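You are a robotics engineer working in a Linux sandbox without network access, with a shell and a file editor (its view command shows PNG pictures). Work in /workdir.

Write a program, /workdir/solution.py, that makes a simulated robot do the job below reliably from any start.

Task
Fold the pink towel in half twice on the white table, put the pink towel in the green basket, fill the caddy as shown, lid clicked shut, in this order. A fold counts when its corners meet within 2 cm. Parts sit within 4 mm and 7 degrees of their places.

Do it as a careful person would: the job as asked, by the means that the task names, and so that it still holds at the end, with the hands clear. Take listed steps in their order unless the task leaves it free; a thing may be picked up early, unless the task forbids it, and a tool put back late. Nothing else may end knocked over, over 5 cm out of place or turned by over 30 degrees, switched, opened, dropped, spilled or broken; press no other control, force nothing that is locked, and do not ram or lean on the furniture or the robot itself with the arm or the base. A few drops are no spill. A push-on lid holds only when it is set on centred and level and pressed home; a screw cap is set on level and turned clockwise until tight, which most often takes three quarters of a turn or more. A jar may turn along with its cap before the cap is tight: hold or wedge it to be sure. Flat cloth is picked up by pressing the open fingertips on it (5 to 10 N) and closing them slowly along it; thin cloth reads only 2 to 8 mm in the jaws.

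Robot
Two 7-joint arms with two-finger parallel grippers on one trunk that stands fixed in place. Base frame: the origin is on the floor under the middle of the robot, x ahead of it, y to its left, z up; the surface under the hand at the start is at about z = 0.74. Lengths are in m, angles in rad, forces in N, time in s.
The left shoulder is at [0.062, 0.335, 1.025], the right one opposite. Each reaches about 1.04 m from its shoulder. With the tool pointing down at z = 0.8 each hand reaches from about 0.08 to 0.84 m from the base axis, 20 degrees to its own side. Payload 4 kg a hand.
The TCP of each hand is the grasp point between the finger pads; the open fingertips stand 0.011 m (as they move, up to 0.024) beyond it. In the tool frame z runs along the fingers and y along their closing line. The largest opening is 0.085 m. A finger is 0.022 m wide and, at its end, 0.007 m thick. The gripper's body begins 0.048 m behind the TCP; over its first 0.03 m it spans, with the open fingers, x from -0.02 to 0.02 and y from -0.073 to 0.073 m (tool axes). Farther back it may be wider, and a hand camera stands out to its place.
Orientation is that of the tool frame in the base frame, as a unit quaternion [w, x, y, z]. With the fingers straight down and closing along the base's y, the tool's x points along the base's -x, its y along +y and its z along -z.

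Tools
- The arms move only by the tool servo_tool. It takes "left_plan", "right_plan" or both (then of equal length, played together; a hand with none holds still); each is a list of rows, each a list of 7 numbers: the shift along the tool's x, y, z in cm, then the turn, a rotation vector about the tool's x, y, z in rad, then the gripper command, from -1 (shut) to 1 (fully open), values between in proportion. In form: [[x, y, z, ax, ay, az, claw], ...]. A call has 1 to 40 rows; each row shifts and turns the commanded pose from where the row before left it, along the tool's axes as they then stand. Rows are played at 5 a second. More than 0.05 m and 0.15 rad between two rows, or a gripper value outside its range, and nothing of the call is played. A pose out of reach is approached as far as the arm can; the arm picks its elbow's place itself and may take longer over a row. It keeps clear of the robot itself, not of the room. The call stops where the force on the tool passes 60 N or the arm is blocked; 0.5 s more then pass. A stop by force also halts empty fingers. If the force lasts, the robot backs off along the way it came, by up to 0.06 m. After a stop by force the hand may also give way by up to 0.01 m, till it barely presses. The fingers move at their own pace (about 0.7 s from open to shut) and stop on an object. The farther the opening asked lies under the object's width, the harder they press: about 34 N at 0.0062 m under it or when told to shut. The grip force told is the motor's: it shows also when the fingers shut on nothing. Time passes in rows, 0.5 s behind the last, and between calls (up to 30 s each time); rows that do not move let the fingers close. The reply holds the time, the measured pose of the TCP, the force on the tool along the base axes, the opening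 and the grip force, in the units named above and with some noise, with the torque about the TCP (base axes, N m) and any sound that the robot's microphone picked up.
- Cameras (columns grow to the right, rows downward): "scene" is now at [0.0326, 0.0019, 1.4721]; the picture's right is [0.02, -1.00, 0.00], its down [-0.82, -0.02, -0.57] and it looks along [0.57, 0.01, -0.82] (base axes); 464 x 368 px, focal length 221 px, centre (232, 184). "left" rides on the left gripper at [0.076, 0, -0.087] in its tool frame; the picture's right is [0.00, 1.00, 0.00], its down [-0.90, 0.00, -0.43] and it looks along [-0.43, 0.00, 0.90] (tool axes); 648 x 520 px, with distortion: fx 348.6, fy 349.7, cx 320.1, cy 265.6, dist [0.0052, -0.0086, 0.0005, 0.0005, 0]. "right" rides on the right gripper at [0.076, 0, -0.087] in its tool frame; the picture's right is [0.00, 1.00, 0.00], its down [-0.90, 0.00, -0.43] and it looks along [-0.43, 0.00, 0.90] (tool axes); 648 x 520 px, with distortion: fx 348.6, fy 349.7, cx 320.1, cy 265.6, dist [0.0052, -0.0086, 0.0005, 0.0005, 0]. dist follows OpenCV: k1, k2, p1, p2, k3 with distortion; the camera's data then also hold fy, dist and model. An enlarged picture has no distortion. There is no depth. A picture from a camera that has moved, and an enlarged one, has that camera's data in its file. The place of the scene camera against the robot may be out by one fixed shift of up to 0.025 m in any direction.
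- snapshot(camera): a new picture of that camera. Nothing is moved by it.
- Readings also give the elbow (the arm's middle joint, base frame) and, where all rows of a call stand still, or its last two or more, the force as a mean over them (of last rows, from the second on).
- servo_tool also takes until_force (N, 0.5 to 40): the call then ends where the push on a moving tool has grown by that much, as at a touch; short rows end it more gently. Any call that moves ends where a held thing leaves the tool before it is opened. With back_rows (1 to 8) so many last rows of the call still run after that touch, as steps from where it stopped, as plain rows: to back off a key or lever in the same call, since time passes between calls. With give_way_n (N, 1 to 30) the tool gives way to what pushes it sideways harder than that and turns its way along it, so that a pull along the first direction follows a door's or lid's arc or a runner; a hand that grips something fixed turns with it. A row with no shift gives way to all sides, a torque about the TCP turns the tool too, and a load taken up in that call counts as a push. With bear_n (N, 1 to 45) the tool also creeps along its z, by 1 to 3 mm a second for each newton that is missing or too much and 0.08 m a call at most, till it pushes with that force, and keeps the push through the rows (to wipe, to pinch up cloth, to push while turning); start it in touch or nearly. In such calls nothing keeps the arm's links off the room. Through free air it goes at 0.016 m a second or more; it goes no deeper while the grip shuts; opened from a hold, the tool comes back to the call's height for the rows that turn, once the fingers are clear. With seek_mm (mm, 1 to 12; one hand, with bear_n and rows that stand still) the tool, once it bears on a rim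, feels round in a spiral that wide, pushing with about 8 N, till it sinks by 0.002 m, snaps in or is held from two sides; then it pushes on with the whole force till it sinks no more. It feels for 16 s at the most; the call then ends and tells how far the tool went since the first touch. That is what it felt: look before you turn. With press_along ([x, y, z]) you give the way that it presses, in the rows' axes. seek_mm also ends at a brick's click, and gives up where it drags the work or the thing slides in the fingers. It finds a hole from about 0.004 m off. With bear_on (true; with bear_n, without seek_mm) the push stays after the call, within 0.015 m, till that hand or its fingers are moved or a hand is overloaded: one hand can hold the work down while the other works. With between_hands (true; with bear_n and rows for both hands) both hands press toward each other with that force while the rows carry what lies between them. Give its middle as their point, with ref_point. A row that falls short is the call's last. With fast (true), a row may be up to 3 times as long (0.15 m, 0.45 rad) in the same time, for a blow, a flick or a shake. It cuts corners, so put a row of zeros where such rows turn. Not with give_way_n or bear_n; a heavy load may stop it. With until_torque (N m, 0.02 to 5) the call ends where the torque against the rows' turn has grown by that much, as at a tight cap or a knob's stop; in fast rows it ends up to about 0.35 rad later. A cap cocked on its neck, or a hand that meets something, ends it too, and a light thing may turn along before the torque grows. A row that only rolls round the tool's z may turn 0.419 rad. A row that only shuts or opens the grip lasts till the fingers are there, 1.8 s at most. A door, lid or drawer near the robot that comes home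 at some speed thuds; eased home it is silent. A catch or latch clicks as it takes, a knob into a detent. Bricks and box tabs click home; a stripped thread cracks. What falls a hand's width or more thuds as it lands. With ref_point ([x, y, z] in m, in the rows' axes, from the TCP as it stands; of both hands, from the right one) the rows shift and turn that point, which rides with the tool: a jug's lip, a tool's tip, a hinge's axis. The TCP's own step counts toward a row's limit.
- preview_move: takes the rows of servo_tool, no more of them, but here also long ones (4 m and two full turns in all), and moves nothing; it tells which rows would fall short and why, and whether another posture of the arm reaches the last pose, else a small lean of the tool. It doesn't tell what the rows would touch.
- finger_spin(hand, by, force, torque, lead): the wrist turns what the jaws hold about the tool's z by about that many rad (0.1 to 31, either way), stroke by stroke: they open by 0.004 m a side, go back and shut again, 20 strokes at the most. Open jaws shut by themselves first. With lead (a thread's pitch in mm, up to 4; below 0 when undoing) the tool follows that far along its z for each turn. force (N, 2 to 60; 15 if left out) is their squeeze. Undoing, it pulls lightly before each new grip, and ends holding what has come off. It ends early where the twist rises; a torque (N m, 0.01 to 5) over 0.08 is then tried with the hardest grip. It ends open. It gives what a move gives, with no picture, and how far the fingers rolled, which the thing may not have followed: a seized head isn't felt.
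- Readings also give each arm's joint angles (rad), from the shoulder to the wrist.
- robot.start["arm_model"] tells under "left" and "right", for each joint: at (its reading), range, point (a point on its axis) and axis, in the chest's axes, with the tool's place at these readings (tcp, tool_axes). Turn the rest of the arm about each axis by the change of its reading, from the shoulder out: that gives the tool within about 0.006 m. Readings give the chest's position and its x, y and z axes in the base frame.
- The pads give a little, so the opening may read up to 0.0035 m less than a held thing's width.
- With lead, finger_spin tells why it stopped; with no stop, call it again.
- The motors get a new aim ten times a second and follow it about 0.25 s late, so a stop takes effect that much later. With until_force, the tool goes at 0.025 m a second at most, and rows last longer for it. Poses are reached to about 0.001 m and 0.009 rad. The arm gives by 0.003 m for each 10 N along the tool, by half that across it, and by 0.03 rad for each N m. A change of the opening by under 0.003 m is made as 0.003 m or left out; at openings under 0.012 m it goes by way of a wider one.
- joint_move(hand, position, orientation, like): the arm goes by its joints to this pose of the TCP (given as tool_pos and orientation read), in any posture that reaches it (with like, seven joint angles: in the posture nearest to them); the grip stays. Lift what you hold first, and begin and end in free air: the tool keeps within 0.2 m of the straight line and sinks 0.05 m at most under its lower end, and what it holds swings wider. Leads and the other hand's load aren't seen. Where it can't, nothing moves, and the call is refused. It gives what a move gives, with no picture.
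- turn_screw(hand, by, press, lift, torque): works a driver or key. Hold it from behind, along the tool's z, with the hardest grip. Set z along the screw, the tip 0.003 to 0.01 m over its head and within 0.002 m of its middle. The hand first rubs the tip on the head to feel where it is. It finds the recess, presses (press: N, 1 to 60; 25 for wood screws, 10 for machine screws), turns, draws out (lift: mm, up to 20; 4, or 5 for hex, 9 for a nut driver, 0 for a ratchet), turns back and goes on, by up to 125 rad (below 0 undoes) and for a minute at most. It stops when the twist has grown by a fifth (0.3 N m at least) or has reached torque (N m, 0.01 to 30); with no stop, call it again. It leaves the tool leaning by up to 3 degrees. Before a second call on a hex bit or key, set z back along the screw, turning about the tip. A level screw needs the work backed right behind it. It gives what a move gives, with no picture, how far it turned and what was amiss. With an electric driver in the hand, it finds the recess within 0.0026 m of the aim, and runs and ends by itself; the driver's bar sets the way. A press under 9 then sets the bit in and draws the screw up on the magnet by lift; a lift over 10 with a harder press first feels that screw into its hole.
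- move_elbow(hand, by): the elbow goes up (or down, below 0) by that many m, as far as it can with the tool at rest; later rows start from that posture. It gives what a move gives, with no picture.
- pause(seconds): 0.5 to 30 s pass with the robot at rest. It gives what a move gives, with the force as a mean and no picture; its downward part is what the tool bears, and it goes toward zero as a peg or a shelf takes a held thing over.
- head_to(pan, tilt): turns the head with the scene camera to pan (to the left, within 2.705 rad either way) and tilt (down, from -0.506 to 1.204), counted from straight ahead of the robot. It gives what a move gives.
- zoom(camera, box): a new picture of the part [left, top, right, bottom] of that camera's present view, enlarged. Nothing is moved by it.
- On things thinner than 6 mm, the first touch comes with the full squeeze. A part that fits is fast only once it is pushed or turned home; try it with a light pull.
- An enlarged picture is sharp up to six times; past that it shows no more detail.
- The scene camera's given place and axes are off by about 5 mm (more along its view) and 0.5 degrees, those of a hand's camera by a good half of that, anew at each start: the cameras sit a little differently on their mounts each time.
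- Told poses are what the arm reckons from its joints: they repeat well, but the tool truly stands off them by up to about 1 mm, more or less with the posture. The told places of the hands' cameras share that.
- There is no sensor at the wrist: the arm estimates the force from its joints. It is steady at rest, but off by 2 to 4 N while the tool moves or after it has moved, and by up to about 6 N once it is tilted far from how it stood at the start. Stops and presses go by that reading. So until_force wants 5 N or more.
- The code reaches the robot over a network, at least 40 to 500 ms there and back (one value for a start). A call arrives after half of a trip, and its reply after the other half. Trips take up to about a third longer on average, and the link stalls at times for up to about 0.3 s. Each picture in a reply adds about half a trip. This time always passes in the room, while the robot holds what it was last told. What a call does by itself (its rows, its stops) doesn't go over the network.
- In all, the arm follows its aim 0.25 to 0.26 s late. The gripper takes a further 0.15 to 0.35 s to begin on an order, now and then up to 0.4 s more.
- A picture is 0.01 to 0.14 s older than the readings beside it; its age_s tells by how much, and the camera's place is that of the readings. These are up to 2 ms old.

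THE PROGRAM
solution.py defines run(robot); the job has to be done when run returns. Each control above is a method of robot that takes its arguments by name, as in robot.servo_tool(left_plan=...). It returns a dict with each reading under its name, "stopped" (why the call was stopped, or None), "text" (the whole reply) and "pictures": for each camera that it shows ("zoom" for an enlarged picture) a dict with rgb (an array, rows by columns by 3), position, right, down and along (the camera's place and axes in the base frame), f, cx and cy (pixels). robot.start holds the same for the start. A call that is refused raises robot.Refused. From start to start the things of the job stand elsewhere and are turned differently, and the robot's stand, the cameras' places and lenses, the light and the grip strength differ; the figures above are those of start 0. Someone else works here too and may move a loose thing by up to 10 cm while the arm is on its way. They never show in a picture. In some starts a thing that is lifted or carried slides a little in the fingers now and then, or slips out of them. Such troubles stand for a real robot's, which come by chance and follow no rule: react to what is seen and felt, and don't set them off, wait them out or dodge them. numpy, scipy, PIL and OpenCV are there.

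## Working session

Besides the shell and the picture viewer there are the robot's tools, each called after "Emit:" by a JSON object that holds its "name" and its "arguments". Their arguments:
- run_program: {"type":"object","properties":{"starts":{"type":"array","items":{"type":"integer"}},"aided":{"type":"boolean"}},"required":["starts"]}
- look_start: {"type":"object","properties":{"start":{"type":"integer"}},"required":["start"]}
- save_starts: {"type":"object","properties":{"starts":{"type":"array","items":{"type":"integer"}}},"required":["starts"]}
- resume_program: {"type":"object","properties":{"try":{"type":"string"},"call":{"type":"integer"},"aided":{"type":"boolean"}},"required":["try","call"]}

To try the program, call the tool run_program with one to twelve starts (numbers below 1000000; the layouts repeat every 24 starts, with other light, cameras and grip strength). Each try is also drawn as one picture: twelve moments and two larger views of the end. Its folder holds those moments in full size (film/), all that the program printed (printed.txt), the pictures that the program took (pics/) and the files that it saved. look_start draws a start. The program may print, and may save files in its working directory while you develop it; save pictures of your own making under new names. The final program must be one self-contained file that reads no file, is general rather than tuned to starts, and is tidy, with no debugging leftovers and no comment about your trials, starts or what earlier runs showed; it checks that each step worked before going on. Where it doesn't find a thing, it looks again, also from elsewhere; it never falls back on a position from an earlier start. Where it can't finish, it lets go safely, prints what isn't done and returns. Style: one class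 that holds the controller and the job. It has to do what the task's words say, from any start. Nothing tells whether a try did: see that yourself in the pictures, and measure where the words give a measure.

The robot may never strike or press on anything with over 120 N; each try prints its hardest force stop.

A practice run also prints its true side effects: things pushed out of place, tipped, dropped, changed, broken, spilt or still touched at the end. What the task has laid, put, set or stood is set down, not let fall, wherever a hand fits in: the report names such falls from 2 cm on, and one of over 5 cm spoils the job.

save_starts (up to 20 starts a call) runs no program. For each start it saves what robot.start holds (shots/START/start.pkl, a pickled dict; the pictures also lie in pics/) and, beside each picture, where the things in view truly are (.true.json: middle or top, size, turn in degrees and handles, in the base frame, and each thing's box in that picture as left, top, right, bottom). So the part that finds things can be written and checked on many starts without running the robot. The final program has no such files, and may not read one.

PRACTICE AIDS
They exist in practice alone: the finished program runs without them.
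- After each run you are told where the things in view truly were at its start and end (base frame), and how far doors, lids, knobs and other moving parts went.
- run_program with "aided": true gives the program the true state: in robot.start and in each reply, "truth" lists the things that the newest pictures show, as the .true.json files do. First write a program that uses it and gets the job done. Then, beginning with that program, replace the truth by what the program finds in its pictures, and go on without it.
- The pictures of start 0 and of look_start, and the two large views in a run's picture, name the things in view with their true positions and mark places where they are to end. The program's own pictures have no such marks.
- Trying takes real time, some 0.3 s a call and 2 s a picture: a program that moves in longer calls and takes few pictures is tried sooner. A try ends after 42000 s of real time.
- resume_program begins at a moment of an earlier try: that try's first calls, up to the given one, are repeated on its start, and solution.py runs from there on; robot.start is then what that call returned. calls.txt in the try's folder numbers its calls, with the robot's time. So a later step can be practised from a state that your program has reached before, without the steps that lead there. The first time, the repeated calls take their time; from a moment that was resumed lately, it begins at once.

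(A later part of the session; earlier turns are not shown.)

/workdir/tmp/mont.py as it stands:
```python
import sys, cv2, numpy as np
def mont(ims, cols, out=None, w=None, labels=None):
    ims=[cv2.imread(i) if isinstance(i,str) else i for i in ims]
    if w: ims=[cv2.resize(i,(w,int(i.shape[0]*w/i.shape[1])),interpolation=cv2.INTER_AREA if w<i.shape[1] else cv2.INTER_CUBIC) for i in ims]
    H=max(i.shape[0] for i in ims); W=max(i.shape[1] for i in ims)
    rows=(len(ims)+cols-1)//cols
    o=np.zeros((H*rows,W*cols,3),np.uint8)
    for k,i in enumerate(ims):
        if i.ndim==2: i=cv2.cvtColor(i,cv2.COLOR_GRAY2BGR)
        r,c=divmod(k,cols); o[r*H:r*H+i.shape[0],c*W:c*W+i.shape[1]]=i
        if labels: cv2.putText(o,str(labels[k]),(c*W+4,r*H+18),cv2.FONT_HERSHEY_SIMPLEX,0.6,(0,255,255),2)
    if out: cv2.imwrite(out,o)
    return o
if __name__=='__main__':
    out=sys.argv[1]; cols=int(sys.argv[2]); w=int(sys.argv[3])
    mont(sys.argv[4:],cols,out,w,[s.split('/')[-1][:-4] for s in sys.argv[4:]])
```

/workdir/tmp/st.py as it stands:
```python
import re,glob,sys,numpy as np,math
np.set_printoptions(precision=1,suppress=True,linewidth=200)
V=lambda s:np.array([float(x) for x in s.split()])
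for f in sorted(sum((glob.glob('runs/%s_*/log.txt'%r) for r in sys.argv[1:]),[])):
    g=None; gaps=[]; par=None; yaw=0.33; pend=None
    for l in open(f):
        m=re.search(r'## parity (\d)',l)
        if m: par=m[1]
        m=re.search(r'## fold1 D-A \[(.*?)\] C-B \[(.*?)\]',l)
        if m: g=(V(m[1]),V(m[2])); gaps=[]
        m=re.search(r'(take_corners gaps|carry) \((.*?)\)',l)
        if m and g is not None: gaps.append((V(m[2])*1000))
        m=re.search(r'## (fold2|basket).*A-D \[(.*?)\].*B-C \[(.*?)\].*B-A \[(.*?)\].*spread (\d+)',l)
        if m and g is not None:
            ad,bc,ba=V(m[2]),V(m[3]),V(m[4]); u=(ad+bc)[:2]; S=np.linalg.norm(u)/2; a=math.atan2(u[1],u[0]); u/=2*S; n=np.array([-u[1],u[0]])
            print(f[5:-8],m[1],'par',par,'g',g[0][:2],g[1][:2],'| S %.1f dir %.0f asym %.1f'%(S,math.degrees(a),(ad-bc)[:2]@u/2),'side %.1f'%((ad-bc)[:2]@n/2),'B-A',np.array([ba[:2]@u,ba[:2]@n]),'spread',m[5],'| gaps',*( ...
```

Emit:
{"name": "run_program", "arguments": {"starts": [2,5,23,4,19,3,12,16], "aided": true}}

```text
start 2: the program ran to its end; ended at 707 s after 289 calls; force stops 0; side effects: none; picture: runs/078_start2/film.png
truly, at the start (base frame, m): pink towel middle [0.428, 0.13, 0.759], its own corners [[0.46, 0.133, 0.743], [0.369, 0.223, 0.746], [0.366, -0.005, 0.743], [0.529, 0.11, 0.754]], 36% lying open; white table top [0.68, -0.21, 0.74], turned -90.0 degrees; green basket top [0.424, 0.423, 0.744], turned -99.0 degrees; wash caddy middle [0.575, 0.121, 0.758], turned 108.0 degrees; blue soap dish middle [0.354, -0.225, 0.754], turned -86.0 degrees; yellow soap middle [0.362, -0.337, 0.757], turned -86.0 degrees; red tooth mug middle [0.557, -0.218, 0.788], turned -50.0 degrees; toothpaste tube middle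 [0.573, -0.073, 0.802], turned 82.0 degrees; wooden comb middle [0.51, -0.33, 0.819], turned -86.0 degrees; orange toothbrush middle [0.565, -0.341, 0.833], turned -86.0 degrees; soap dish lid middle [0.45, -0.239, 0.755], turned -166.0 degrees; grey toiletries tray middle [0.453, -0.273, 0.762], turned -86.0 degrees; green basket middle [0.424, 0.423, 0.76], turned -99.0 degrees
truly, at the end (base frame, m): pink towel middle [0.442, 0.228, 0.759], its own corners [[0.428, 0.031, 0.745], [0.489, 0.21, 0.743], [0.416, 0.38, 0.748], [0.44, 0.276, 0.745]], 41% lying open; white table top [0.68, -0.21, 0.74], turned -90.0 degrees; green basket top [0.423, 0.416, 0.744], turned -99.0 degrees; wash caddy middle [0.41, -0.605, 0.758], turned -90.0 degrees; blue soap dish middle [0.354, -0.225, 0.754], turned -86.0 degrees; yellow soap middle [0.362, -0.337, 0.757], turned -86.0 degrees; red tooth mug middle [0.557, -0.218, 0.788], turned -50.0 degrees; toothpaste tube middle [0.562, -0.524, 0.802], turned -90.0 degrees; wooden comb middle [0.51, -0.33, 0.819], turned -86.0 degrees; orange toothbrush middle [0.565, -0.341, 0.833], turned -86.0 degrees; soap dish lid middle [0.45, -0.239, 0.755], turned -166.0 degrees; green basket middle [0.423, 0.416, 0.76], turned -99.0 degrees; grey toiletries tray middle [0.453, -0.273, 0.762], turned -86.0 degrees
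The towel's corners lie 8 mm apart.
The towel's corners lie 14 mm apart.
Starting again with the towel: its corners do not meet
END SystemError('enough')

start 5: the program ran to its end; ended at 800 s after 271 calls; force stops 0; side effects: none; picture: runs/078_start5/film.png
truly, at the start (base frame, m): pink towel middle [0.417, -0.001, 0.76], its own corners [[0.45, 0.016, 0.743], [0.338, 0.068, 0.746], [0.362, -0.144, 0.743], [0.491, -0.063, 0.797]], 41% lying open; white table top [0.63, -0.26, 0.74], turned -90.0 degrees; green basket top [0.392, 0.378, 0.744], turned -89.0 degrees; wash caddy middle [0.557, 0.036, 0.758], turned -97.0 degrees; blue soap dish middle [0.344, -0.21, 0.754], turned -101.0 degrees; yellow soap middle [0.322, -0.321, 0.757], turned -101.0 degrees; red tooth mug middle [0.526, -0.246, 0.788], turned -101.0 degrees; toothpaste tube middle [0.421, -0.308, 0.806], turned -86.0 degrees; wooden comb middle [0.468, -0.351, 0.819], turned -101.0 degrees; orange toothbrush middle [0.518, -0.377, 0.833], turned -101.0 degrees; soap dish lid middle [0.433, -0.227, 0.755], turned -101.0 degrees; grey toiletries tray middle [0.427, -0.282, 0.762], turned -101.0 degrees; wash caddy leaflet middle [0.733, 0.007, 0.873], turned -92.0 degrees; green basket middle [0.392, 0.378, 0.76], turned -89.0 degrees
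truly, at the end (base frame, m): pink towel middle [0.393, 0.186, 0.758], its own corners [[0.403, 0.245, 0.745], [0.423, 0.339, 0.747], [0.426, 0.182, 0.743], [0.347, -0.001, 0.748]], 49% lying open; white table top [0.63, -0.26, 0.74], turned -90.0 degrees; green basket top [0.392, 0.378, 0.744], turned -89.0 degrees; wash caddy middle [0.41, -0.621, 0.758], turned -90.0 degrees; blue soap dish middle [0.344, -0.211, 0.754], turned -101.0 degrees; yellow soap middle [0.322, -0.322, 0.757], turned -101.0 degrees; red tooth mug middle [0.525, -0.246, 0.788], turned -101.0 degrees; toothpaste tube middle [0.42, -0.31, 0.806], turned -86.0 degrees; wooden comb middle [0.468, -0.352, 0.819], turned -101.0 degrees; orange toothbrush middle [0.518, -0.377, 0.833], turned -101.0 degrees; soap dish lid middle [0.432, -0.228, 0.755], turned -101.0 degrees; green basket middle [0.392, 0.378, 0.76], turned -89.0 degrees; grey toiletries tray middle [0.427, -0.283, 0.762], turned -101.0 degrees
Starting again with the towel: the towel could not be carried: stopped in row 19 (right hand): the arm was blocked; the commanded pose is now the measured one
Starting again with the towel: the towel does not come to lie flat
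The towel's corners lie 41 mm apart.
Starting again with the towel: its corners do not meet
END SystemError('enough')

start 23: the program ran to its end; ended at 828 s after 298 calls; force stops 0; side effects: none; picture: runs/078_start23/film.png
truly, at the start (base frame, m): pink towel middle [0.42, 0.147, 0.766], its own corners [[0.458, 0.153, 0.743], [0.354, 0.229, 0.746], [0.383, 0.005, 0.745], [0.547, 0.114, 0.799]], 35% lying open; white table top [0.63, -0.16, 0.74], turned -90.0 degrees; green basket top [0.386, 0.478, 0.744], turned -90.0 degrees; wash caddy middle [0.5, 0.143, 0.758], turned -109.0 degrees; blue soap dish middle [0.322, -0.098, 0.754], turned -85.0 degrees; yellow soap middle [0.332, -0.21, 0.757], turned -85.0 degrees; red tooth mug middle [0.51, -0.061, 0.788], turned -149.0 degrees; toothpaste tube middle [0.412, -0.205, 0.806], turned -85.0 degrees; wooden comb middle [0.48, -0.199, 0.819], turned -85.0 degrees; orange toothbrush middle [0.536, -0.209, 0.833], turned -85.0 degrees; soap dish lid middle [0.412, -0.09, 0.755], turned -85.0 degrees; grey toiletries tray middle [0.422, -0.144, 0.762], turned -85.0 degrees; green basket middle [0.386, 0.478, 0.76], turned -90.0 degrees; wash caddy leaflet middle [0.81, 0.07, 0.873], turned -73.0 degrees
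truly, at the end (base frame, m): pink towel middle [0.4, 0.287, 0.76], its own corners [[0.378, 0.089, 0.745], [0.342, 0.25, 0.743], [0.408, 0.463, 0.749], [0.46, 0.328, 0.743]], 36% lying open; white table top [0.63, -0.16, 0.74], turned -90.0 degrees; green basket top [0.386, 0.478, 0.744], turned -90.0 degrees; wash caddy middle [0.41, -0.484, 0.758], turned -90.0 degrees; blue soap dish middle [0.322, -0.098, 0.754], turned -85.0 degrees; yellow soap middle [0.332, -0.21, 0.757], turned -85.0 degrees; red tooth mug middle [0.56, -0.399, 0.784], turned 98.0 degrees; toothpaste tube middle [0.412, -0.205, 0.806], turned -85.0 degrees; wooden comb middle [0.48, -0.199, 0.819], turned -85.0 degrees; orange toothbrush middle [0.536, -0.209, 0.833], turned -85.0 degrees; soap dish lid middle [0.412, -0.09, 0.755], turned -85.0 degrees; green basket middle [0.386, 0.478, 0.76], turned -90.0 degrees; grey toiletries tray middle [0.422, -0.144, 0.762], turned -85.0 degrees
The towel's corners lie 16 mm apart.
The towel's corners lie 2 mm apart.
Starting again with the towel: its corners do not meet
END SystemError('enough')

start 4: the program ran to its end; ended at 966 s after 378 calls; force stops 0; side effects: none; picture: runs/078_start4/film.png
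truly, at the start (base frame, m): pink towel middle [0.468, -0.026, 0.763], its own corners [[0.502, 0.001, 0.743], [0.399, 0.063, 0.746], [0.404, -0.158, 0.743], [0.571, -0.126, 0.746]], 42% lying open; white table top [0.73, -0.31, 0.74], turned -90.0 degrees; green basket top [0.473, 0.264, 0.744], turned -97.0 degrees; wash caddy middle [0.599, -0.046, 0.758], turned -1.0 degrees; blue soap dish middle [0.432, -0.229, 0.754], turned -84.0 degrees; yellow soap middle [0.444, -0.342, 0.757], turned -84.0 degrees; red tooth mug middle [0.64, -0.269, 0.788], turned 175.0 degrees; toothpaste tube middle [0.537, -0.351, 0.806], turned 89.0 degrees; wooden comb middle [0.592, -0.327, 0.819], turned -84.0 degrees; orange toothbrush middle [0.647, -0.336, 0.833], turned -84.0 degrees; soap dish lid middle [0.522, -0.245, 0.755], turned -164.0 degrees; green basket middle [0.473, 0.264, 0.76], turned -97.0 degrees; grey toiletries tray middle [0.532, -0.273, 0.762], turned -84.0 degrees
truly, at the end (base frame, m): pink towel middle [0.469, 0.1, 0.757], its own corners [[0.414, -0.075, 0.747], [0.507, 0.09, 0.743], [0.474, 0.251, 0.756], [0.545, 0.125, 0.765]], 48% lying open; white table top [0.73, -0.31, 0.74], turned -90.0 degrees; green basket top [0.472, 0.261, 0.744], turned -95.0 degrees; wash caddy middle [0.434, -0.615, 0.758], turned -90.0 degrees; blue soap dish middle [0.432, -0.229, 0.754], turned -84.0 degrees; yellow soap middle [0.444, -0.342, 0.757], turned -84.0 degrees; red tooth mug middle [0.585, -0.533, 0.784], turned 17.0 degrees; toothpaste tube middle [0.537, -0.351, 0.806], turned 89.0 degrees; wooden comb middle [0.592, -0.327, 0.819], turned -84.0 degrees; orange toothbrush middle [0.647, -0.336, 0.833], turned -84.0 degrees; soap dish lid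 middle [0.522, -0.245, 0.755], turned -164.0 degrees; green basket middle [0.472, 0.261, 0.76], turned -95.0 degrees; grey toiletries tray middle [0.532, -0.273, 0.762], turned -84.0 degrees
The towel's corners lie 12 mm apart.
The towel's corners lie 4 mm apart.
Starting again with the towel: its corners do not meet
Starting again with the towel: the towel's opposite corner does not lie free
END SystemError('enough')

start 19: the program ran to its end; ended at 910 s after 318 calls; force stops 0; side effects: none; picture: runs/078_start19/film.png
truly, at the start (base frame, m): pink towel middle [0.47, 0.057, 0.757], its own corners [[0.499, 0.067, 0.743], [0.405, 0.148, 0.744], [0.394, -0.081, 0.743], [0.578, -0.05, 0.752]], 44% lying open; white table top [0.73, -0.26, 0.74], turned -90.0 degrees; green basket top [0.451, 0.39, 0.744], turned -89.0 degrees; wash caddy middle [0.629, 0.034, 0.758], turned -96.0 degrees; blue soap dish middle [0.436, -0.233, 0.754], turned -103.0 degrees; yellow soap middle [0.412, -0.343, 0.757], turned -103.0 degrees; red tooth mug middle [0.645, -0.253, 0.788], turned -41.0 degrees; toothpaste tube middle [0.491, -0.387, 0.806], turned -52.0 degrees; wooden comb middle [0.556, -0.377, 0.819], turned -103.0 degrees; orange toothbrush middle [0.606, -0.403, 0.833], turned -103.0 degrees; soap dish lid middle [0.533, -0.273, 0.755], turned 32.0 degrees; grey toiletries tray middle [0.517, -0.307, 0.762], turned -103.0 degrees; green basket middle [0.451, 0.39, 0.76], turned -89.0 degrees
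truly, at the end (base frame, m): pink towel middle [0.553, 0.062, 0.752], its own corners [[0.631, -0.016, 0.743], [0.634, -0.012, 0.749], [0.621, -0.002, 0.757], [0.57, -0.016, 0.743]], 29% lying open; green basket top [0.451, 0.39, 0.744], turned -89.0 degrees; wash caddy middle [0.414, -0.644, 0.758], turned -90.0 degrees; blue soap dish middle [0.436, -0.233, 0.754], turned -103.0 degrees; yellow soap middle [0.412, -0.343, 0.757], turned -103.0 degrees; red tooth mug middle [0.645, -0.253, 0.788], turned -41.0 degrees; toothpaste tube middle [0.491, -0.387, 0.806], turned -52.0 degrees; wooden comb middle [0.556, -0.377, 0.819], turned -103.0 degrees; orange toothbrush middle [0.606, -0.403, 0.833], turned -103.0 degrees; soap dish lid middle [0.533, -0.273, 0.755], turned 32.0 degrees; wash caddy leaflet middle [0.843, -0.02, 0.873], turned -83.0 degrees; grey toiletries tray middle [0.517, -0.307, 0.762], turned -103.0 degrees; green basket middle [0.451, 0.39, 0.76], turned -89.0 degrees
The towel's corners lie 34 mm apart.
Starting again with the towel: its corners do not meet
Starting again with the towel: the towel does not lie as an even rectangle
END SystemError('enough')

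start 3: the program ran to its end; ended at 724 s after 270 calls; force stops 0; side effects: none; picture: runs/078_start3/film.png
truly, at the start (base frame, m): pink towel middle [0.555, 0.229, 0.773], its own corners [[0.596, 0.264, 0.755], [0.495, 0.32, 0.744], [0.494, 0.099, 0.743], [0.672, 0.168, 0.744]], 38% lying open; white table top [0.78, -0.11, 0.74], turned -90.0 degrees; green basket top [0.515, 0.506, 0.744], turned -96.0 degrees; wash caddy middle [0.633, 0.239, 0.758], turned -142.0 degrees; blue soap dish middle [0.451, -0.083, 0.754], turned -87.0 degrees; yellow soap middle [0.458, -0.196, 0.757], turned -87.0 degrees; red tooth mug middle [0.59, 0.034, 0.784], turned 170.0 degrees; toothpaste tube middle [0.521, -0.236, 0.806], turned 159.0 degrees; wooden comb middle [0.606, -0.189, 0.819], turned -87.0 degrees; orange toothbrush middle [0.661, -0.2, 0.833], turned -87.0 degrees; soap dish lid middle [0.566, -0.083, 0.755], turned 63.0 degrees; grey toiletries tray middle [0.549, -0.132, 0.762], turned -87.0 degrees; green basket middle [0.515, 0.506, 0.76], turned -96.0 degrees; wash caddy leaflet middle [0.89, 0.142, 0.873], turned -92.0 degrees
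truly, at the end (base frame, m): pink towel middle [0.55, 0.317, 0.757], its own corners [[0.467, 0.345, 0.743], [0.546, 0.502, 0.766], [0.465, 0.28, 0.743], [0.574, 0.135, 0.744]], 52% lying open; white table top [0.78, -0.11, 0.74], turned -90.0 degrees; green basket top [0.515, 0.506, 0.744], turned -96.0 degrees; wash caddy middle [0.48, -0.469, 0.758], turned -90.0 degrees; blue soap dish middle [0.451, -0.083, 0.754], turned -87.0 degrees; yellow soap middle [0.458, -0.196, 0.757], turned -87.0 degrees; red tooth mug middle [0.63, -0.383, 0.784], turned 35.0 degrees; toothpaste tube middle [0.521, -0.236, 0.806], turned 159.0 degrees; wooden comb middle [0.606, -0.189, 0.819], turned -87.0 degrees; orange toothbrush middle [0.661, -0.2, 0.833], turned -87.0 degrees; soap dish lid middle [0.566, -0.083, 0.755], turned 63.0 degrees; green basket middle [0.515, 0.506, 0.76], turned -96.0 degrees; grey toiletries tray middle [0.549, -0.132, 0.762], turned -87.0 degrees
The towel's corners lie 37 mm apart.
Starting again with the towel: its corners do not meet
Starting again with the towel: the towel does not lie as an even rectangle
END SystemError('enough')

start 12: the program ran to its end; ended at 830 s after 305 calls; force stops 0; side effects: none; picture: runs/078_start12/film.png
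truly, at the start (base frame, m): pink towel middle [0.442, 0.003, 0.757], its own corners [[0.473, 0.017, 0.743], [0.373, 0.091, 0.745], [0.355, -0.139, 0.743], [0.563, -0.077, 0.767]], 46% lying open; white table top [0.68, -0.31, 0.74], turned -90.0 degrees; green basket top [0.409, 0.326, 0.744], turned -93.0 degrees; wash caddy middle [0.586, 0.012, 0.758], turned -77.0 degrees; blue soap dish middle [0.369, -0.267, 0.754], turned -91.0 degrees; yellow soap middle [0.366, -0.38, 0.757], turned -91.0 degrees; red tooth mug middle [0.492, -0.17, 0.784], turned 160.0 degrees; toothpaste tube middle [0.446, -0.397, 0.806], turned -92.0 degrees; wooden comb middle [0.514, -0.386, 0.819], turned -91.0 degrees; orange toothbrush middle [0.568, -0.402, 0.833], turned -91.0 degrees; soap dish lid middle [0.539, -0.298, 0.755], turned -55.0 degrees; grey toiletries tray middle [0.462, -0.325, 0.762], turned -91.0 degrees; green basket middle [0.409, 0.326, 0.76], turned -93.0 degrees; wash caddy leaflet middle [0.797, -0.068, 0.873], turned -88.0 degrees
truly, at the end (base frame, m): pink towel middle [0.418, 0.143, 0.757], its own corners [[0.421, 0.296, 0.747], [0.396, 0.182, 0.745], [0.423, -0.052, 0.743], [0.447, 0.12, 0.743]], 52% lying open; white table top [0.68, -0.31, 0.74], turned -90.0 degrees; green basket top [0.409, 0.326, 0.744], turned -93.0 degrees; wash caddy middle [0.41, -0.666, 0.758], turned -90.0 degrees; blue soap dish middle [0.369, -0.267, 0.754], turned -91.0 degrees; yellow soap middle [0.366, -0.38, 0.757], turned -91.0 degrees; red tooth mug middle [0.56, -0.592, 0.784], turned 48.0 degrees; toothpaste tube middle [0.446, -0.397, 0.806], turned -92.0 degrees; wooden comb middle [0.514, -0.386, 0.819], turned -91.0 degrees; orange toothbrush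 middle [0.568, -0.402, 0.833], turned -91.0 degrees; soap dish lid middle [0.539, -0.298, 0.755], turned -55.0 degrees; green basket middle [0.409, 0.326, 0.76], turned -93.0 degrees; grey toiletries tray middle [0.462, -0.325, 0.762], turned -91.0 degrees
The towel's corners lie 30 mm apart.
Starting again with the towel: its corners do not meet
Starting again with the towel: the towel does not lie as an even rectangle
END SystemError('enough')

start 16: the program ran to its end; ended at 841 s after 337 calls; force stops 0; side effects: none; picture: runs/078_start16/film.png
truly, at the start (base frame, m): pink towel middle [0.548, -0.042, 0.764], its own corners [[0.576, -0.021, 0.743], [0.477, 0.029, 0.743], [0.507, -0.19, 0.743], [0.682, -0.069, 0.77]], 38% lying open; white table top [0.78, -0.31, 0.74], turned -90.0 degrees; green basket top [0.527, 0.295, 0.744], turned -89.0 degrees; wash caddy middle [0.645, 0.007, 0.758], turned 64.0 degrees; blue soap dish middle [0.448, -0.283, 0.754], turned -89.0 degrees; yellow soap middle [0.45, -0.396, 0.757], turned -89.0 degrees; red tooth mug middle [0.659, -0.302, 0.788], turned -127.0 degrees; toothpaste tube middle [0.522, -0.411, 0.806], turned 164.0 degrees; wooden comb middle [0.598, -0.395, 0.819], turned -89.0 degrees; orange toothbrush middle [0.653, -0.409, 0.833], turned -89.0 degrees; soap dish lid middle [0.537, -0.281, 0.755], turned -89.0 degrees; grey toiletries tray middle [0.544, -0.336, 0.762], turned -89.0 degrees; green basket middle [0.527, 0.295, 0.76], turned -89.0 degrees; wash caddy leaflet middle [0.891, -0.024, 0.873], turned -85.0 degrees
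truly, at the end (base frame, m): pink towel middle [0.542, 0.105, 0.76], its own corners [[0.55, -0.058, 0.743], [0.535, 0.062, 0.743], [0.563, 0.251, 0.756], [0.564, 0.113, 0.747]], 44% lying open; white table top [0.78, -0.31, 0.74], turned -90.0 degrees; green basket top [0.527, 0.293, 0.744], turned -89.0 degrees; wash caddy middle [0.49, -0.673, 0.758], turned -90.0 degrees; blue soap dish middle [0.448, -0.283, 0.754], turned -89.0 degrees; yellow soap middle [0.45, -0.396, 0.757], turned -89.0 degrees; red tooth mug middle [0.639, -0.595, 0.784], turned 121.0 degrees; toothpaste tube middle [0.522, -0.411, 0.806], turned 164.0 degrees; wooden comb middle [0.598, -0.395, 0.819], turned -89.0 degrees; orange toothbrush middle [0.653, -0.409, 0.833], turned -89.0 degrees; soap dish lid middle [0.537, -0.281, 0.755], turned -89.0 degrees; green basket middle [0.527, 0.293, 0.76], turned -89.0 degrees; grey toiletries tray middle [0.544, -0.336, 0.762], turned -89.0 degrees
The towel's corners lie 38 mm apart.
Starting again with the towel: its corners do not meet
Starting again with the towel: the towel does not lie as an even rectangle
Trying again: the towel slipped
Trying again: the towel slipped
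END SystemError('enough')
```

```bash
cd /workdir; python3 tmp/st.py 078; for d in runs/078_*; do echo "== $d"; grep -h "## aside\|## measured\|## glance\|## fold\|## basket\|!! \|END" $d/log.txt | cut -c1-200; done
```

```text
078_start12 fold2 par 2 g [-1. 33.] [-1. 19.] | S 28.3 dir -45 asym -6.4 side -16.3 B-A [ 2.1 14.8] spread 38 | gaps [8.8 8.4] [8.  6.8] [8.  6.4]
078_start16 fold2 par 2 g [17. 37.] [17.  0.] | S 20.7 dir -15 asym -14.1 side -24.1 B-A [2.4 2.7] spread 52 | gaps [10.6 10.6] [9.2 7.9] [8.3 7.6]
078_start19 fold2 par 2 g [-8. 25.] [-10.  30.] | S 32.8 dir -74 asym -2.4 side -13.9 B-A [ 0.7 -1.2] spread 38 | gaps [8.4 6. ] [7.6 4.8] [7.6 5.2]
078_start19 fold2 par 1 g [ 3. 20.] [ 3. 19.] | S 37.3 dir -8 asym -23.1 side -8.2 B-A [-2.4 -4.4] spread 64 | gaps [9.6 8.4] [8.8 6.4] [8.8 6. ]
078_start2 fold2 par 2 g [-4. 30.] [-7. 25.] | S 29.5 dir -64 asym 2.2 side 5.6 B-A [ 0.5 -8. ] spread 32 | gaps [8.8 8.8] [8.4 7.6] [8.  7.6]
078_start2 basket par 2 g [-4. 30.] [-7. 25.] | S 31.1 dir -53 asym 3.1 side -4.2 B-A [-3.7 -8.4] spread 34 | gaps [15.9]
078_start23 fold2 par 2 g [-11.  28.] [-14.  31.] | S 36.7 dir -96 asym -7.3 side 7.2 B-A [ -4.9 -10.6] spread 49 | gaps [8.8 7.2] [8.  6.4] [8.  6.4]
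078_start23 basket par 2 g [-11.  28.] [-14.  31.] | S 30.1 dir -42 asym -1.2 side -2.4 B-A [-16.5  -4. ] spread 48 | gaps [14.]
078_start3 fold2 par 0 g [-18. -10.] [-23.  13.] | S 19.4 dir -12 asym 11.6 side 17.8 B-A [ 3.4 -6.4] spread 39 | gaps [10.4  8.8] [8.8 7.6] [8.  7.1]
078_start4 fold2 par 2 g [-2. 31.] [-2.  8.] | S 21.3 dir -60 asym 9.9 side -3.9 B-A [-17.2 -28.2] spread 43 | gaps [12.4  8.4] [9.2 7.1] [9.2 6.7]
078_start4 basket par 2 g [-2. 31.] [-2.  8.] | S 23.0 dir -66 asym 8.1 side 3.4 B-A [-21.3 -27.7] spread 44 | gaps [13.7]
078_start5 fold2 par 2 g [18. 33.] [19. -7.] | S 18.2 dir -16 asym -20.4 side -28.7 B-A [25.4 23.9] spread 48 | gaps [ 8.7 12.3] [8.  9.7] [7.6 9.7]
== runs/078_start12
[107 270s r1926]  ## aside 0.07
[137 357s r2383]  ## fold1 D-A [-1 33 6] C-B [-1 19 13] AB 254
[160 438s r2831]  ## fold2 gap 0.0852 A [32 -126 -178] A-D [4 -27 -15]=27 B-C [36 -13 0]=38 B-A [12 9 -2]=15 C-D [-20 -5 -17]=21 spread 38
[171 457s r2881]   ## glance -0.41 true width 23.1 right [0.6272 -0.1123 0.8177]
[174 459s r2889]   ## glance -0.76 true width 17.4 right [0.6171 -0.1258 0.8173]
[177 462s r2899]   ## glance -1.11 true width 26.5 right [0.6038 -0.1359 0.8187]
[180 466s r2910]   ## glance -1.46 true width 34.4 right [0.5878 -0.1402 0.817]
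[182 474s r2926]  !! check_corners RuntimeError('its corners do not meet')
[182 474s r2926]  ## measured 30.5 true 38.3
[290 779s r5239]  !! rectangle RuntimeError('the towel does not lie as an even rectangle')
[290 779s r5239]  ## aside 0.06
[305 830s r5658]  END Traceback (most recent call last):
== runs/078_start16
[107 248s r1617]  ## aside 0.06
[134 331s r1982]  ## fold1 D-A [17 37 1] C-B [17 0 10] AB 254
[156 397s r2402]  ## fold2 gap 0.0851 A [42 -115 -173] A-D [0 -25 -8]=25 B-C [40 14 0]=42 B-A [3 2 -6]=4 C-D [-37 -37 -14]=52 spread 52
[167 414s r2453]   ## glance -0.34 true width 47.2 right [0.6993 -0.1209 0.8176]
[170 416s r2462]   ## glance -0.69 true width 52.1 right [0.6908 -0.1358 0.8179]
[173 419s r2471]   ## glance -1.04 true width 50.7 right [0.6795 -0.1472 0.8181]
[176 421s r2480]   ## glance -1.39 true width 43.1 right [0.6626 -0.153 0.8181]
[178 428s r2497]  !! check_corners RuntimeError('its corners do not meet')
[178 428s r2497]  ## measured 37.8 true 52.3
[222 540s r3408]  !! rectangle RuntimeError('the towel does not lie as an even rectangle')
[222 540s r3408]  ## aside 0.07
[232 562s r3506]     !! carry RuntimeError('the towel slipped')
[232 562s r3506]    !! lift_by RuntimeError('the towel slipped')
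[321 798s r5319]     !! carry RuntimeError('the towel slipped')
[321 798s r5319]    !! lift_by RuntimeError('the towel slipped')
[337 841s r5642]  END Traceback (most recent call last):
== runs/078_start19
[95 262s r1823]  ## aside 0.07
[123 348s r2256]  ## fold1 D-A [-8 25 7] C-B [-10 30 7] AB 256
[163 474s r3368]  ## fold2 gap 0.0848 A [29 -132 -175] A-D [-5 -33 -8]=33 B-C [23 -30 0]=38 B-A [-1 -1 -6]=1 C-D [-29 -4 -14]=29 spread 38
[174 492s r3410]   ## glance -0.51 true width 32.6 right [0.63 -0.0661 0.8174]
[177 495s r3419]   ## glance -0.86 true width 26.6 right [0.6186 -0.0797 0.8186]
[180 498s r3428]   ## glance -1.21 true width 28.6 right [0.6057 -0.0869 0.8172]
[183 501s r3437]   ## glance -1.56 true width 29.0 right [0.5879 -0.0906 0.8186]
[185 510s r3454]  !! check_corners RuntimeError('its corners do not meet')
[185 510s r3454]  ## measured 33.8 true 37.8
[269 749s r5393]  ## aside 0.06
[299 847s r5913]  ## fold1 D-A [3 20 10] C-B [3 19 11] AB 253
[317 909s r6315]  !! rectangle RuntimeError('the towel does not lie as an even rectangle')
[317 909s r6315]  ## fold2 gap 0.0852 A [80 -55 -174] A-D [13 -10 -8]=16 B-C [61 0 0]=61 B-A [-3 -4 -6]=5 C-D [-51 -14 -14]=53 spread 64
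[318 910s r6318]  END Traceback (most recent call last):
== runs/078_start2
[106 251s r1738]  ## aside 0.07
[135 336s r2158]  ## fold1 D-A [-4 30 6] C-B [-7 25 7] AB 253
[166 428s r2835]  ## fold2 gap 0.0853 A [44 -119 -171] A-D [19 -26 -10]=32 B-C [7 -27 0]=28 B-A [-7 -4 -8]=8 C-D [5 -3 -18]=6 spread 32
[177 446s r2880]   ## glance -0.43 true width 22.3 right [0.6193 -0.0227 0.8178]
[180 448s r2887]   ## glance -0.78 true width 14.3 right [0.6097 -0.0361 0.8177]
[183 451s r2897]   ## glance -1.13 true width 8.0 right [0.5951 -0.0442 0.8167]
[186 454s r2906]   ## glance -1.48 true width 16.5 right [0.58 -0.0506 0.8184]
[188 463s r2928]  ## measured 7.8 true 32.3
[216 526s r3472]   ## glance -0.47 true width 24.9 left [0.5161 0.3329 0.8178]
[219 528s r3479]   ## glance -0.82 true width 17.0 left [0.5061 0.3199 0.8179]
[222 530s r3486]   ## glance -1.17 true width 19.7 left [0.4916 0.3093 0.8182]
[225 532s r3494]   ## glance -1.52 true width 28.1 left [0.4756 0.3077 0.8178]
[225 532s r3494]  !! check_corners RuntimeError('its corners do not meet')
[225 532s r3494]  ## basket gap 0.0853 A [-3 42 -43] A-D [17 -30 -10]=34 B-C [20 -20 16]=28 B-A [-9 -2 -7]=9 C-D [-12 -12 -33]=17 spread 34
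[225 532s r3494]  ## measured 13.5 true 34.5
[289 707s r4939]  END Traceback (most recent call last):
== runs/078_start23
[105 277s r1997]  ## aside 0.07
[133 381s r2588]  ## fold1 D-A [-11 28 4] C-B [-14 31 3] AB 254
[173 502s r3616]  ## fold2 gap 0.0852 A [28 -133 -173] A-D [4 -30 -7]=30 B-C [-12 -43 0]=45 B-A [-10 6 -6]=12 C-D [6 19 -13]=20 spread 49
[184 521s r3658]   ## glance -0.56 true width 42.8 right [0.5779 0.0362 0.8193]
[187 524s r3666]   ## glance -0.91 true width 36.0 right [0.5679 0.023 0.8172]
[190 526s r3676]   ## glance -1.26 true width 24.7 right [0.5527 0.016 0.8186]
[193 530s r3688]   ## glance -1.61 true width 10.5 right [0.5358 0.0135 0.8165]
[195 539s r3708]  ## measured 15.6 true 49.0
[223 606s r4358]   ## glance -0.33 true width 13.3 left [0.4843 0.3924 0.818]
[226 609s r4368]   ## glance -0.68 true width 8.0 left [0.4767 0.3769 0.8181]
[229 612s r4378]   ## glance -1.03 true width 20.6 left [0.4632 0.3679 0.8175]
[232 615s r4388]   ## glance -1.38 true width 34.3 left [0.4474 0.3609 0.8179]
[232 615s r4389]  !! check_corners RuntimeError('its corners do not meet')
[232 615s r4389]  ## basket gap 0.0852 A [-5 44 -59] A-D [20 -21 -17]=29 B-C [25 -19 7]=31 B-A [-15 8 -3]=17 C-D [-20 6 -27]=21 spread 48
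[232 615s r4389]  ## measured 2.1 true 48.3
[298 827s r6064]  END Traceback (most recent call last):
== runs/078_start3
[130 327s r2136]  ## aside 0.06
[157 415s r2574]  ## fold1 D-A [-18 -10 2] C-B [-23 13 -1] AB 250
[179 488s r3012]  ## fold2 gap 0.0853 A [40 -105 -161] A-D [34 11 -1]=36 B-C [4 -19 0]=19 B-A [2 -7 -19]=7 C-D [32 23 -20]=39 spread 39
[186 497s r3036]   ## glance -0.38 true width 33.2 left [0.6868 0.0786 0.8171]
[189 500s r3047]   ## glance -0.73 true width 38.5 left [0.6776 0.0643 0.8175]
[192 503s r3056]   ## glance -1.08 true width 39.1 left [0.6649 0.0534 0.8193]
[195 506s r3064]   ## glance -1.43 true width 36.2 left [0.648 0.0485 0.8168]
[195 506s r3065]  !! check_corners RuntimeError('its corners do not meet')
[195 506s r3065]  ## measured 36.7 true 39.4
[253 669s r4465]  !! rectangle RuntimeError('the towel does not lie as an even rectangle')
[253 669s r4465]  ## aside 0.07
[270 724s r4875]  END Traceback (most recent call last):
== runs/078_start4
[117 280s r1698]  ## aside 0.06
[145 362s r2114]  ## fold1 D-A [-2 31 6] C-B [-2 8 12] AB 256
[167 432s r2527]  ## fold2 gap 0.0853 A [43 -122 -179] A-D [12 -29 -9]=31 B-C [9 -8 1]=12 B-A [-33 1 1]=33 C-D [-30 -20 -9]=36 spread 43
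[178 450s r2572]   ## glance -0.40 true width 33.9 right [0.6881 -0.083 0.8177]
[181 452s r2581]   ## glance -0.75 true width 35.1 right [0.6809 -0.0957 0.8183]
[184 454s r2589]   ## glance -1.10 true width 35.8 right [0.6669 -0.1067 0.8176]
[187 457s r2597]   ## glance -1.45 true width 40.6 right [0.6508 -0.1114 0.8184]
[189 465s r2619]  ## measured 12.4 true 43.0
[209 511s r3020]   ## glance -0.46 true width 25.0 left [0.5724 0.2524 0.8179]
[212 515s r3031]   ## glance -0.81 true width 26.1 left [0.5624 0.2395 0.8184]
[215 517s r3040]   ## glance -1.16 true width 28.0 left [0.548 0.2302 0.8183]
[218 520s r3050]   ## glance -1.51 true width 35.6 left [0.5318 0.2258 0.8181]
[218 520s r3051]  !! check_corners RuntimeError('its corners do not meet')
[218 520s r3051]  ## basket gap 0.0853 A [-3 48 -71] A-D [16 -27 -12]=31 B-C [3 -15 0]=15 B-A [-34 8 0]=35 C-D [-21 -4 -12]=21 spread 44
[218 520s r3051]  ## measured 4.3 true 43.6
[341 872s r5564]  !! opposite_corner RuntimeError("the towel's opposite corner does not lie free")
[378 966s r6172]  END Traceback (most recent call last):
== runs/078_start5
[75 197s r1549]    !! carry RuntimeError('the towel could not be carried: stopped in row 19 (right hand): the arm was blocked; the commanded pose is now the measured one')
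[75 197s r1549]   !! hang_and_lay RuntimeError('the towel could not be carried: stopped in row 19 (right hand): the arm was blocked; the commanded pose is now the measured one')
[75 197s r1549]  !! spread_out RuntimeError('the towel could not be carried: stopped in row 19 (right hand): the arm was blocked; the commanded pose is now the measured one')
[120 327s r2617]   !! hang_and_lay RuntimeError('the towel does not come to lie flat')
[120 327s r2617]  !! spread_out RuntimeError('the towel does not come to lie flat')
[180 536s r4092]  ## aside 0.06
[211 638s r4685]  ## fold1 D-A [18 33 0] C-B [19 -7 12] AB 253
[233 710s r5078]  ## fold2 gap 0.0851 A [25 -124 -169] A-D [-10 -27 -4]=29 B-C [45 17 1]=48 B-A [31 16 -9]=35 C-D [-24 -28 -14]=37 spread 48
[248 735s r5137]   ## glance -0.41 true width 35.2 right [0.6277 -0.0456 0.8188]
[251 739s r5148]   ## glance -0.76 true width 43.2 right [0.6175 -0.0593 0.8157]
[254 743s r5158]   ## glance -1.11 true width 47.8 right [0.606 -0.0695 0.8192]
[257 746s r5168]   ## glance -1.46 true width 46.7 right [0.5888 -0.0739 0.8177]
[259 756s r5186]  !! check_corners RuntimeError('its corners do not meet')
[259 756s r5186]  ## measured 41.0 true 48.1
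[271 800s r5554]  END Traceback (most recent call last):
```

```bash
cd /workdir; for d in runs/078_*; do s=$(grep -h "near_corners\|!! spread_out\|hang_anew\|upper_corner\| trail \| fold \|lift_towel$\|put_in_basket" $d/log.txt 2>/dev/null | sed -E 's/.*near_corners \(None.*/n/; s/.*near_corners.*/N/; s/.*!! spread_out.*/!/; s/.*!! fold.*/f!/; s/.*hang_anew.*/ |/; s/.*upper_corner \(None.*/u/; s/.*upper_corner.*/U/; s/.* trail .*/t/; s/.* fold .*/F/; s/.*lift_towel.*/L/; s/.*put_in_basket.*/B/' | tr -d '\n'); echo "$d $s $(tail -30 $d/log.txt | grep -o '^\[[0-9]* [0-9]*s r[0-9]*' | tail -1)"; done
```

```text
runs/078_start12 LtUNFF |ttttttUN |Lt [305 830s r5658
runs/078_start16 LtUNFF |tuUN |Lttttttttt [337 841s r5642
runs/078_start19 LtUNFF |tttttUNFF | [318 910s r6318
runs/078_start2 LtUNFFB |tttt [289 707s r4939
runs/078_start23 LtUNFFB |ttttt [298 827s r6064
runs/078_start3 LttUNFF |tUN |Lt [270 724s r4875
runs/078_start4 LtUNFFB |tttttttttt |tt [378 966s r6172
runs/078_start5 LtUN! |ttUn! |ttUNFF |t [271 800s r5554
```

```bash
cd /workdir; for n in 2 16 3 12; do echo "== $n"; awk '/## flat/{f=1} f{print} /## fold1/{if(f)exit}' runs/078_start$n/log.txt | cut -c1-250; done; echo; echo "== 073_22"; awk '/## flat/{f=1} f{print} /## fold1/{if(f)exit}' runs/073_start22/log.txt | cut -c1-250
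```

```text
== 2
[106 251s r1738]  ## flat [0.304 0.226 0.751] [0.632 0.208 0.743] [0.623 -0.051 0.747] [0.287 -0.023 0.744]
[106 251s r1738]  ## parity 2
[106 251s r1738]  ## aside 0.07
[106 251s r1738]  ## rect seen-true [-6 -6] [4 -0] [3 1] [1 -15] sides [338 258 338 258]
[106 251s r1738]  fold <> A
[113 277s r1850]    gather (0.004 0.004) ([0.4764 0.1691 0.7452] [0.4653 0.0008 0.7467])
[113 277s r1850]   take_corners gaps (0.004 0.004) bite (0 0) shift [-0.0175 -0.0058]
[115 283s r1920]    > move_elbow left hand out of reach, approached as far as the arm can: row 1
[115 283s r1920]   carry (0.0036 0.0032) ([0.6483 0.1697 0.9231] [0.6509 -0.001 0.923])
[117 288s r1979]   carry (0.0036 0.0032) ([0.4217 0.1704 0.7547] [0.4219 0.0002 0.7561])
[119 293s r2004]   > move_elbow left hand out of reach, approached as far as the arm can: row 1
[119 293s r2004]  turn_round [0.4927 0.0849]
[132 327s r2134]   TOWEL [0.363 0.022 0.754] [0.619 0.032 0.749] [0.623 0.002 0.743] [0.37 -0.003 0.747] open 0.55 top 0.761 SPREAD 0.2608
[135 336s r2158]   TOWEL [0.363 0.022 0.754] [0.619 0.032 0.749] [0.623 0.002 0.743] [0.37 -0.003 0.747] open 0.55 top 0.761 SPREAD 0.2608
[135 336s r2158]  rectangle ([0.3573 0.1725] [0.3614 -0.0024] [0.6223 0.0036] [0.6182 0.1786]) sides [0.261 0.175 0.261 0.175]
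[135 336s r2158]  ## fold1 D-A [-4 30 6] C-B [-7 25 7] AB 253
== 16
[107 248s r1617]  ## flat [0.399 0.102 0.747] [0.728 0.099 0.743] [0.728 -0.16 0.748] [0.391 -0.145 0.743]
[107 248s r1617]  ## parity 2
[107 248s r1617]  ## aside 0.06
[107 248s r1617]  ## rect seen-true [-5 -2] [4 0] [3 1] [2 -13] sides [338 258 338 258]
[107 248s r1617]  fold <> A
[114 273s r1711]    gather (0.0059 0.004) ([0.5716 0.0545 0.7478] [0.566 -0.1133 0.7457])
[114 273s r1711]   take_corners gaps (0.0059 0.004) bite (0 0) shift [-0.0236 -0.0038]
[115 279s r1771]   carry (0.0036 0.0036) ([0.7479 0.0503 0.9219] [0.7499 -0.1193 0.9216])
[117 284s r1829]   carry (0.0033 0.0036) ([0.5202 0.0523 0.7543] [0.5207 -0.1173 0.7542])
[118 286s r1846]  turn_round [0.592 -0.0331]
[131 323s r1961]   TOWEL [0.478 -0.118 0.756] [0.732 -0.087 0.744] [0.715 -0.124 0.743] [0.461 -0.118 0.746] open 0.52 top 0.758 SPREAD 0.2728
[134 331s r1982]   TOWEL [0.478 -0.118 0.756] [0.732 -0.087 0.744] [0.715 -0.124 0.743] [0.461 -0.118 0.746] open 0.52 top 0.758 SPREAD 0.2728
[134 331s r1982]  rectangle ([0.4593 0.0523] [0.4591 -0.1227] [0.7201 -0.1231] [0.7203 0.0519]) sides [0.261 0.175 0.261 0.175]
[134 331s r1982]  ## fold1 D-A [17 37 1] C-B [17 0 10] AB 254
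== 3
[130 327s r2136]  ## flat [0.39 0.291 0.751] [0.711 0.302 0.747] [0.701 0.046 0.746] [0.372 0.11 0.744]
[130 327s r2136]  ## parity 0
[130 327s r2136]  ## aside 0.06
[130 327s r2136]  ## rect seen-true [-15 23] [2 1] [3 -1] [-6 -53] sides [338 258 338 258]
[130 327s r2136]  fold <> A
[137 354s r2261]    gather (0.0048 0.0041) ([0.5506 0.2638 0.7434] [0.5403 0.0961 0.7473])
[137 354s r2261]   take_corners gaps (0.0048 0.0041) bite (0 0) shift [-0.0098 -0.002]
[138 360s r2337]   carry (0.0041 0.0041) ([0.7438 0.2556 0.9234] [0.7456 0.0855 0.923])
[140 366s r2406]   carry (0.0036 0.0041) ([0.5157 0.2544 0.7543] [0.5144 0.0854 0.7552])
[141 368s r2427]  turn_round [0.5874 0.1706]
[154 406s r2551]   TOWEL [0.729 0.107 0.751] [0.48 0.082 0.747] [0.457 0.095 0.746] [0.711 0.097 0.753] open 0.52 top 0.758 SPREAD 0.2723
[157 415s r2574]   TOWEL [0.729 0.107 0.751] [0.48 0.082 0.747] [0.457 0.095 0.746] [0.711 0.097 0.753] open 0.52 top 0.758 SPREAD 0.2723
[157 415s r2574]  rectangle ([0.4502 0.243] [0.4693 0.069] [0.7287 0.0975] [0.7097 0.2714]) sides [0.261 0.175 0.261 0.175]
[157 415s r2574]  ## fold1 D-A [-18 -10 2] C-B [-23 13 -1] AB 250
== 12
[107 270s r1926]  ## flat [0.285 0.136 0.749] [0.613 0.119 0.743] [0.608 -0.138 0.75] [0.273 -0.108 0.747]
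[107 270s r1926]  ## parity 2
[107 270s r1926]  ## aside 0.07
[107 270s r1926]  ## rect seen-true [-5 -8] [4 1] [4 0] [1 -22] sides [338 258 338 258]
[107 270s r1926]  fold <> A
[114 295s r2017]    gather (0.0056 0.004) ([0.4581 0.0786 0.7468] [0.4508 -0.0891 0.7478])
[114 295s r2017]   take_corners gaps (0.0056 0.004) bite (0 0) shift [0.0009 -0.0021]
[115 300s r2091]   carry (0.0036 0.004) ([0.6362 0.0785 0.922] [0.6364 -0.0898 0.9218])
[118 309s r2194]    > move_elbow left hand out of reach, approached as far as the arm can: row 1
[118 309s r2194]   carry (0.0036 0.004) ([0.4079 0.0806 0.7549] [0.4068 -0.0899 0.7565])
[120 312s r2217]   > move_elbow left hand out of reach, approached as far as the arm can: row 1
[120 312s r2217]  turn_round [0.4792 -0.0054]
[124 323s r2241]   > move_elbow left hand out of reach, approached as far as the arm can: row 1
[134 348s r2357]   TOWEL [0.356 -0.08 0.757] [0.61 -0.058 0.749] [0.611 -0.091 0.743] [0.357 -0.099 0.744] open 0.53 top 0.759 SPREAD 0.2563
[137 357s r2383]   TOWEL [0.356 -0.08 0.757] [0.61 -0.058 0.749] [0.611 -0.091 0.743] [0.357 -0.099 0.744] open 0.53 top 0.759 SPREAD 0.2563
[137 357s r2383]  rectangle ([0.3404 0.072] [0.3531 -0.1025] [0.6134 -0.0836] [0.6007 0.091]) sides [0.261 0.175 0.261 0.175]
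[137 357s r2383]  ## fold1 D-A [-1 33 6] C-B [-1 19 13] AB 254

== 073_22
[86 203s r1701]  ## flat [0.403 0.107 0.745] [0.734 0.104 0.743] [0.734 -0.156 0.748] [0.397 -0.143 0.743]
[86 203s r1701]  ## parity 2
[86 203s r1701]  ## rect seen-true [-7 -6] [-0 1] [2 3] [2 -14] sides [338 258 338 258]
[86 203s r1701]  fold <> A
[93 230s r1813]    gather (0.0044 0.0044) ([0.5677 0.057 0.7437] [0.5706 -0.1095 0.7433])
[93 230s r1813]   take_corners gaps (0.0044 0.0044) bite (0 0) shift [-0.0135 0.0103]
[94 237s r1918]   carry (0.0044 0.0041) ([0.7323 0.0582 0.9217] [0.7314 -0.1124 0.923])
[96 243s r1975]   carry (0.0044 0.0036) ([0.5032 0.0577 0.7548] [0.5038 -0.113 0.7543])
[97 246s r1994]  turn_round [0.5758 -0.0279]
[110 288s r2117]   TOWEL [0.458 -0.123 0.755] [0.713 -0.095 0.748] [0.717 -0.092 0.743] [0.462 -0.12 0.744] open 0.52 top 0.755 SPREAD 0.2608
[113 296s r2135]   TOWEL [0.458 -0.123 0.755] [0.713 -0.095 0.748] [0.717 -0.092 0.743] [0.462 -0.12 0.744] open 0.52 top 0.755 SPREAD 0.2608
[113 296s r2136]  rectangle ([0.4371 0.05] [0.4571 -0.1239] [0.7164 -0.0941] [0.6964 0.0797]) sides [0.261 0.175 0.261 0.175]
[113 296s r2136]  ## fold1 D-A [-4 -3 5] C-B [-4 -3 11] AB 257
```

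```bash
cd /workdir; fs=""; for n in 2 16 3 12 4 5 19 23; do k=$(grep -m1 "## fold1" runs/078_start$n/log.txt | grep -o '^\[[0-9]*' | tr -d '['); fs="$fs runs/078_start$n/my/$(printf %03d $k)_rectangle.png"; done; python3 tmp/mont.py tmp/m.png 4 480 $fs; echo $fs; cat tmp/mvs.py; diff <(sed -n '/def fold(/,/def turn_round/p' tmp/src_ctx17/e_towel.py) <(sed -n '/def fold(/,/def turn_round/p' src/e_towel.py)
```

```text
runs/078_start2/my/135_rectangle.png runs/078_start16/my/134_rectangle.png runs/078_start3/my/157_rectangle.png runs/078_start12/my/137_rectangle.png runs/078_start4/my/145_rectangle.png runs/078_start5/my/211_rectangle.png runs/078_start19/my/123_rectangle.png runs/078_start23/my/133_rectangle.png
import pickle,sys,numpy as np
def moves(d):
    out=[]
    with open(d+'/moves.pkl','rb') as f:
        while True:
            try: out.append(pickle.load(f))
            except EOFError: return out
if __name__=='__main__':
    d='runs/'+sys.argv[1]; a,b=int(sys.argv[2]),int(sys.argv[3])
    for n,name,k,_,r in moves(d):
        if a<=n<=b:
            print(n,name,{x:(len(y) if x.endswith('plan') else y if not isinstance(y,list) else np.round(y,2).tolist()) for x,y in k.items()})
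            for h in ('left','right'): print('    ',h,np.round(r[h+'_tool_pos'],3),'q',np.round(r[h+'_joint angles'],2),'elb',np.round(r[h+'_elbow'],2))
            ex=[l for l in r['text'].split('\n') if not l.startswith(('left_','right_','chest','head','time','taken','left joints allow','right joints allow','stops so far','hardest press')) and 'cx and cy' not in l]
            if ex: print('   >',' | '.join(ex)[:900])
0a1,49
>     def fold(self, plan, corners):
>         """Pinches the towel across its middle, lifts it so that both halves hang, and lays these down on each other.
> 
>         They are drawn towards the robot as they come down. The fingers point along the table while the ends land, as
>         far as the arms allow, so that the lower layers don't fall behind round a bend. Each hand leans towards its
>         shoulder, so that its wrist bends in the plane of its arm.
>         """
>         grab = SimpleNamespace(**vars(plan.grab))
>         end = self.crease_place(plan)
>         grab.leans = {hand: np.clip(0.05 + SIDE[hand] * heading(end + [plan.hanging, SIDE[hand] * plan.aside]
>                                                                 - self.shoulder[hand][:2]), -plan.splay, 0)
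>                       for hand in HANDS}
>         path = [self.crease_poses(plan, grab, at(end + [back * plan.hanging, 0], 0.755 + up * plan.hanging),
>                                   0.0, lean) for (back, up), lean in zip(LAYING, plan.leans)]
>         bend = np.mean([math.atan2(-waypoint["left"][1][2, 2], waypoint["left"][1][0, 2]) for waypoint in path[1:3]])
>         ahead = heading(corners[2:].mean(0) - corners[:2].mean(0)) + plan.skew
>         middle = corners.mean(0) + (plan.lead + LAG_PER_LEAN * bend) * way(ahead)
>         self.facing, self.stack = {hand: 0.0 for hand in HANDS}, None
>         outward = {hand: SIDE[hand] * across(way(ahead)) for hand in HANDS}
>         self.take_corners({hand: SimpleNamespace(tip=middle + plan.aside * outward[hand], inward=outward[hand])
>                            for hand in HANDS}, grab, look=False)
>         self.carry([self.crease_poses(plan, grab, at(middle, z), ahead, 0.0) for z in (0.8, 0.78 + plan.hanging)]
>                    + path[:1], 0.02)
>         self.call("pause", seconds=1.0)
>         self.carry(path[1:], 0.02)
>         starts = {hand: self.pose(hand) for hand in HANDS}
>         self.follow({hand: [(place + (0.006 + 1e-4 * row) * UP, None, self.gap(hand) + 0.022) for row in range(3)]
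>                      + [(place - 0.05 * axes[:, 2], None, None)] for hand, (place, axes) in starts.items()}, step=0.01)
> 
>     def crease_place(self, plan):
>         """Where a fold's crease comes to lie: far enough from the shoulders, as long as the towel stays in the lane."""
>         return self.in_lane(np.clip(0.52 - self.lane.front, plan.end, LANE_DEPTH - LAYING[0][0] * plan.hanging))
> 
>     def crease_poses(self, plan, grab, middle, ahead, lean):
>         """Waypoints of the hands that hold a crease; their fingers point ahead by lean, or as far as the arms allow."""
>         yaws = {hand: ahead + SIDE[hand] * math.pi / 2 for hand in HANDS}
>         tips = {hand: middle + at(plan.aside * way(yaws[hand]), 0) for hand in HANDS}
>         poses = {hand: self.reaching(hand, tips[hand], yaw, grab.leans[hand] * way(yaw), along=way(yaw))
>                  for hand, yaw in yaws.items()}
>         for lean in np.arange(0.05, lean + 0.01, 0.05):
>             axes = {hand: tool_axes(yaws[hand], lean * way(ahead)) @ turn([0, grab.leans[hand], 0]) for hand in HANDS}
>             leant = {hand: (tips[hand] - fingertip(0) * axes[hand][:, 2], axes[hand], 0.0) for hand in HANDS}
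>             if min(np.linalg.norm(self.wrist(hand, *leant[hand][:2])) for hand in HANDS) < EASY_SPAN:
>                 break
>             if max(self.posture(hand, *leant[hand][:2])[1] for hand in HANDS) <= 0:
>                 poses = leant
>         return poses
> 
>     def turn_round(self, middle):sed: can't read tmp/src_ctx17/e_towel.py: No such file or directory
```

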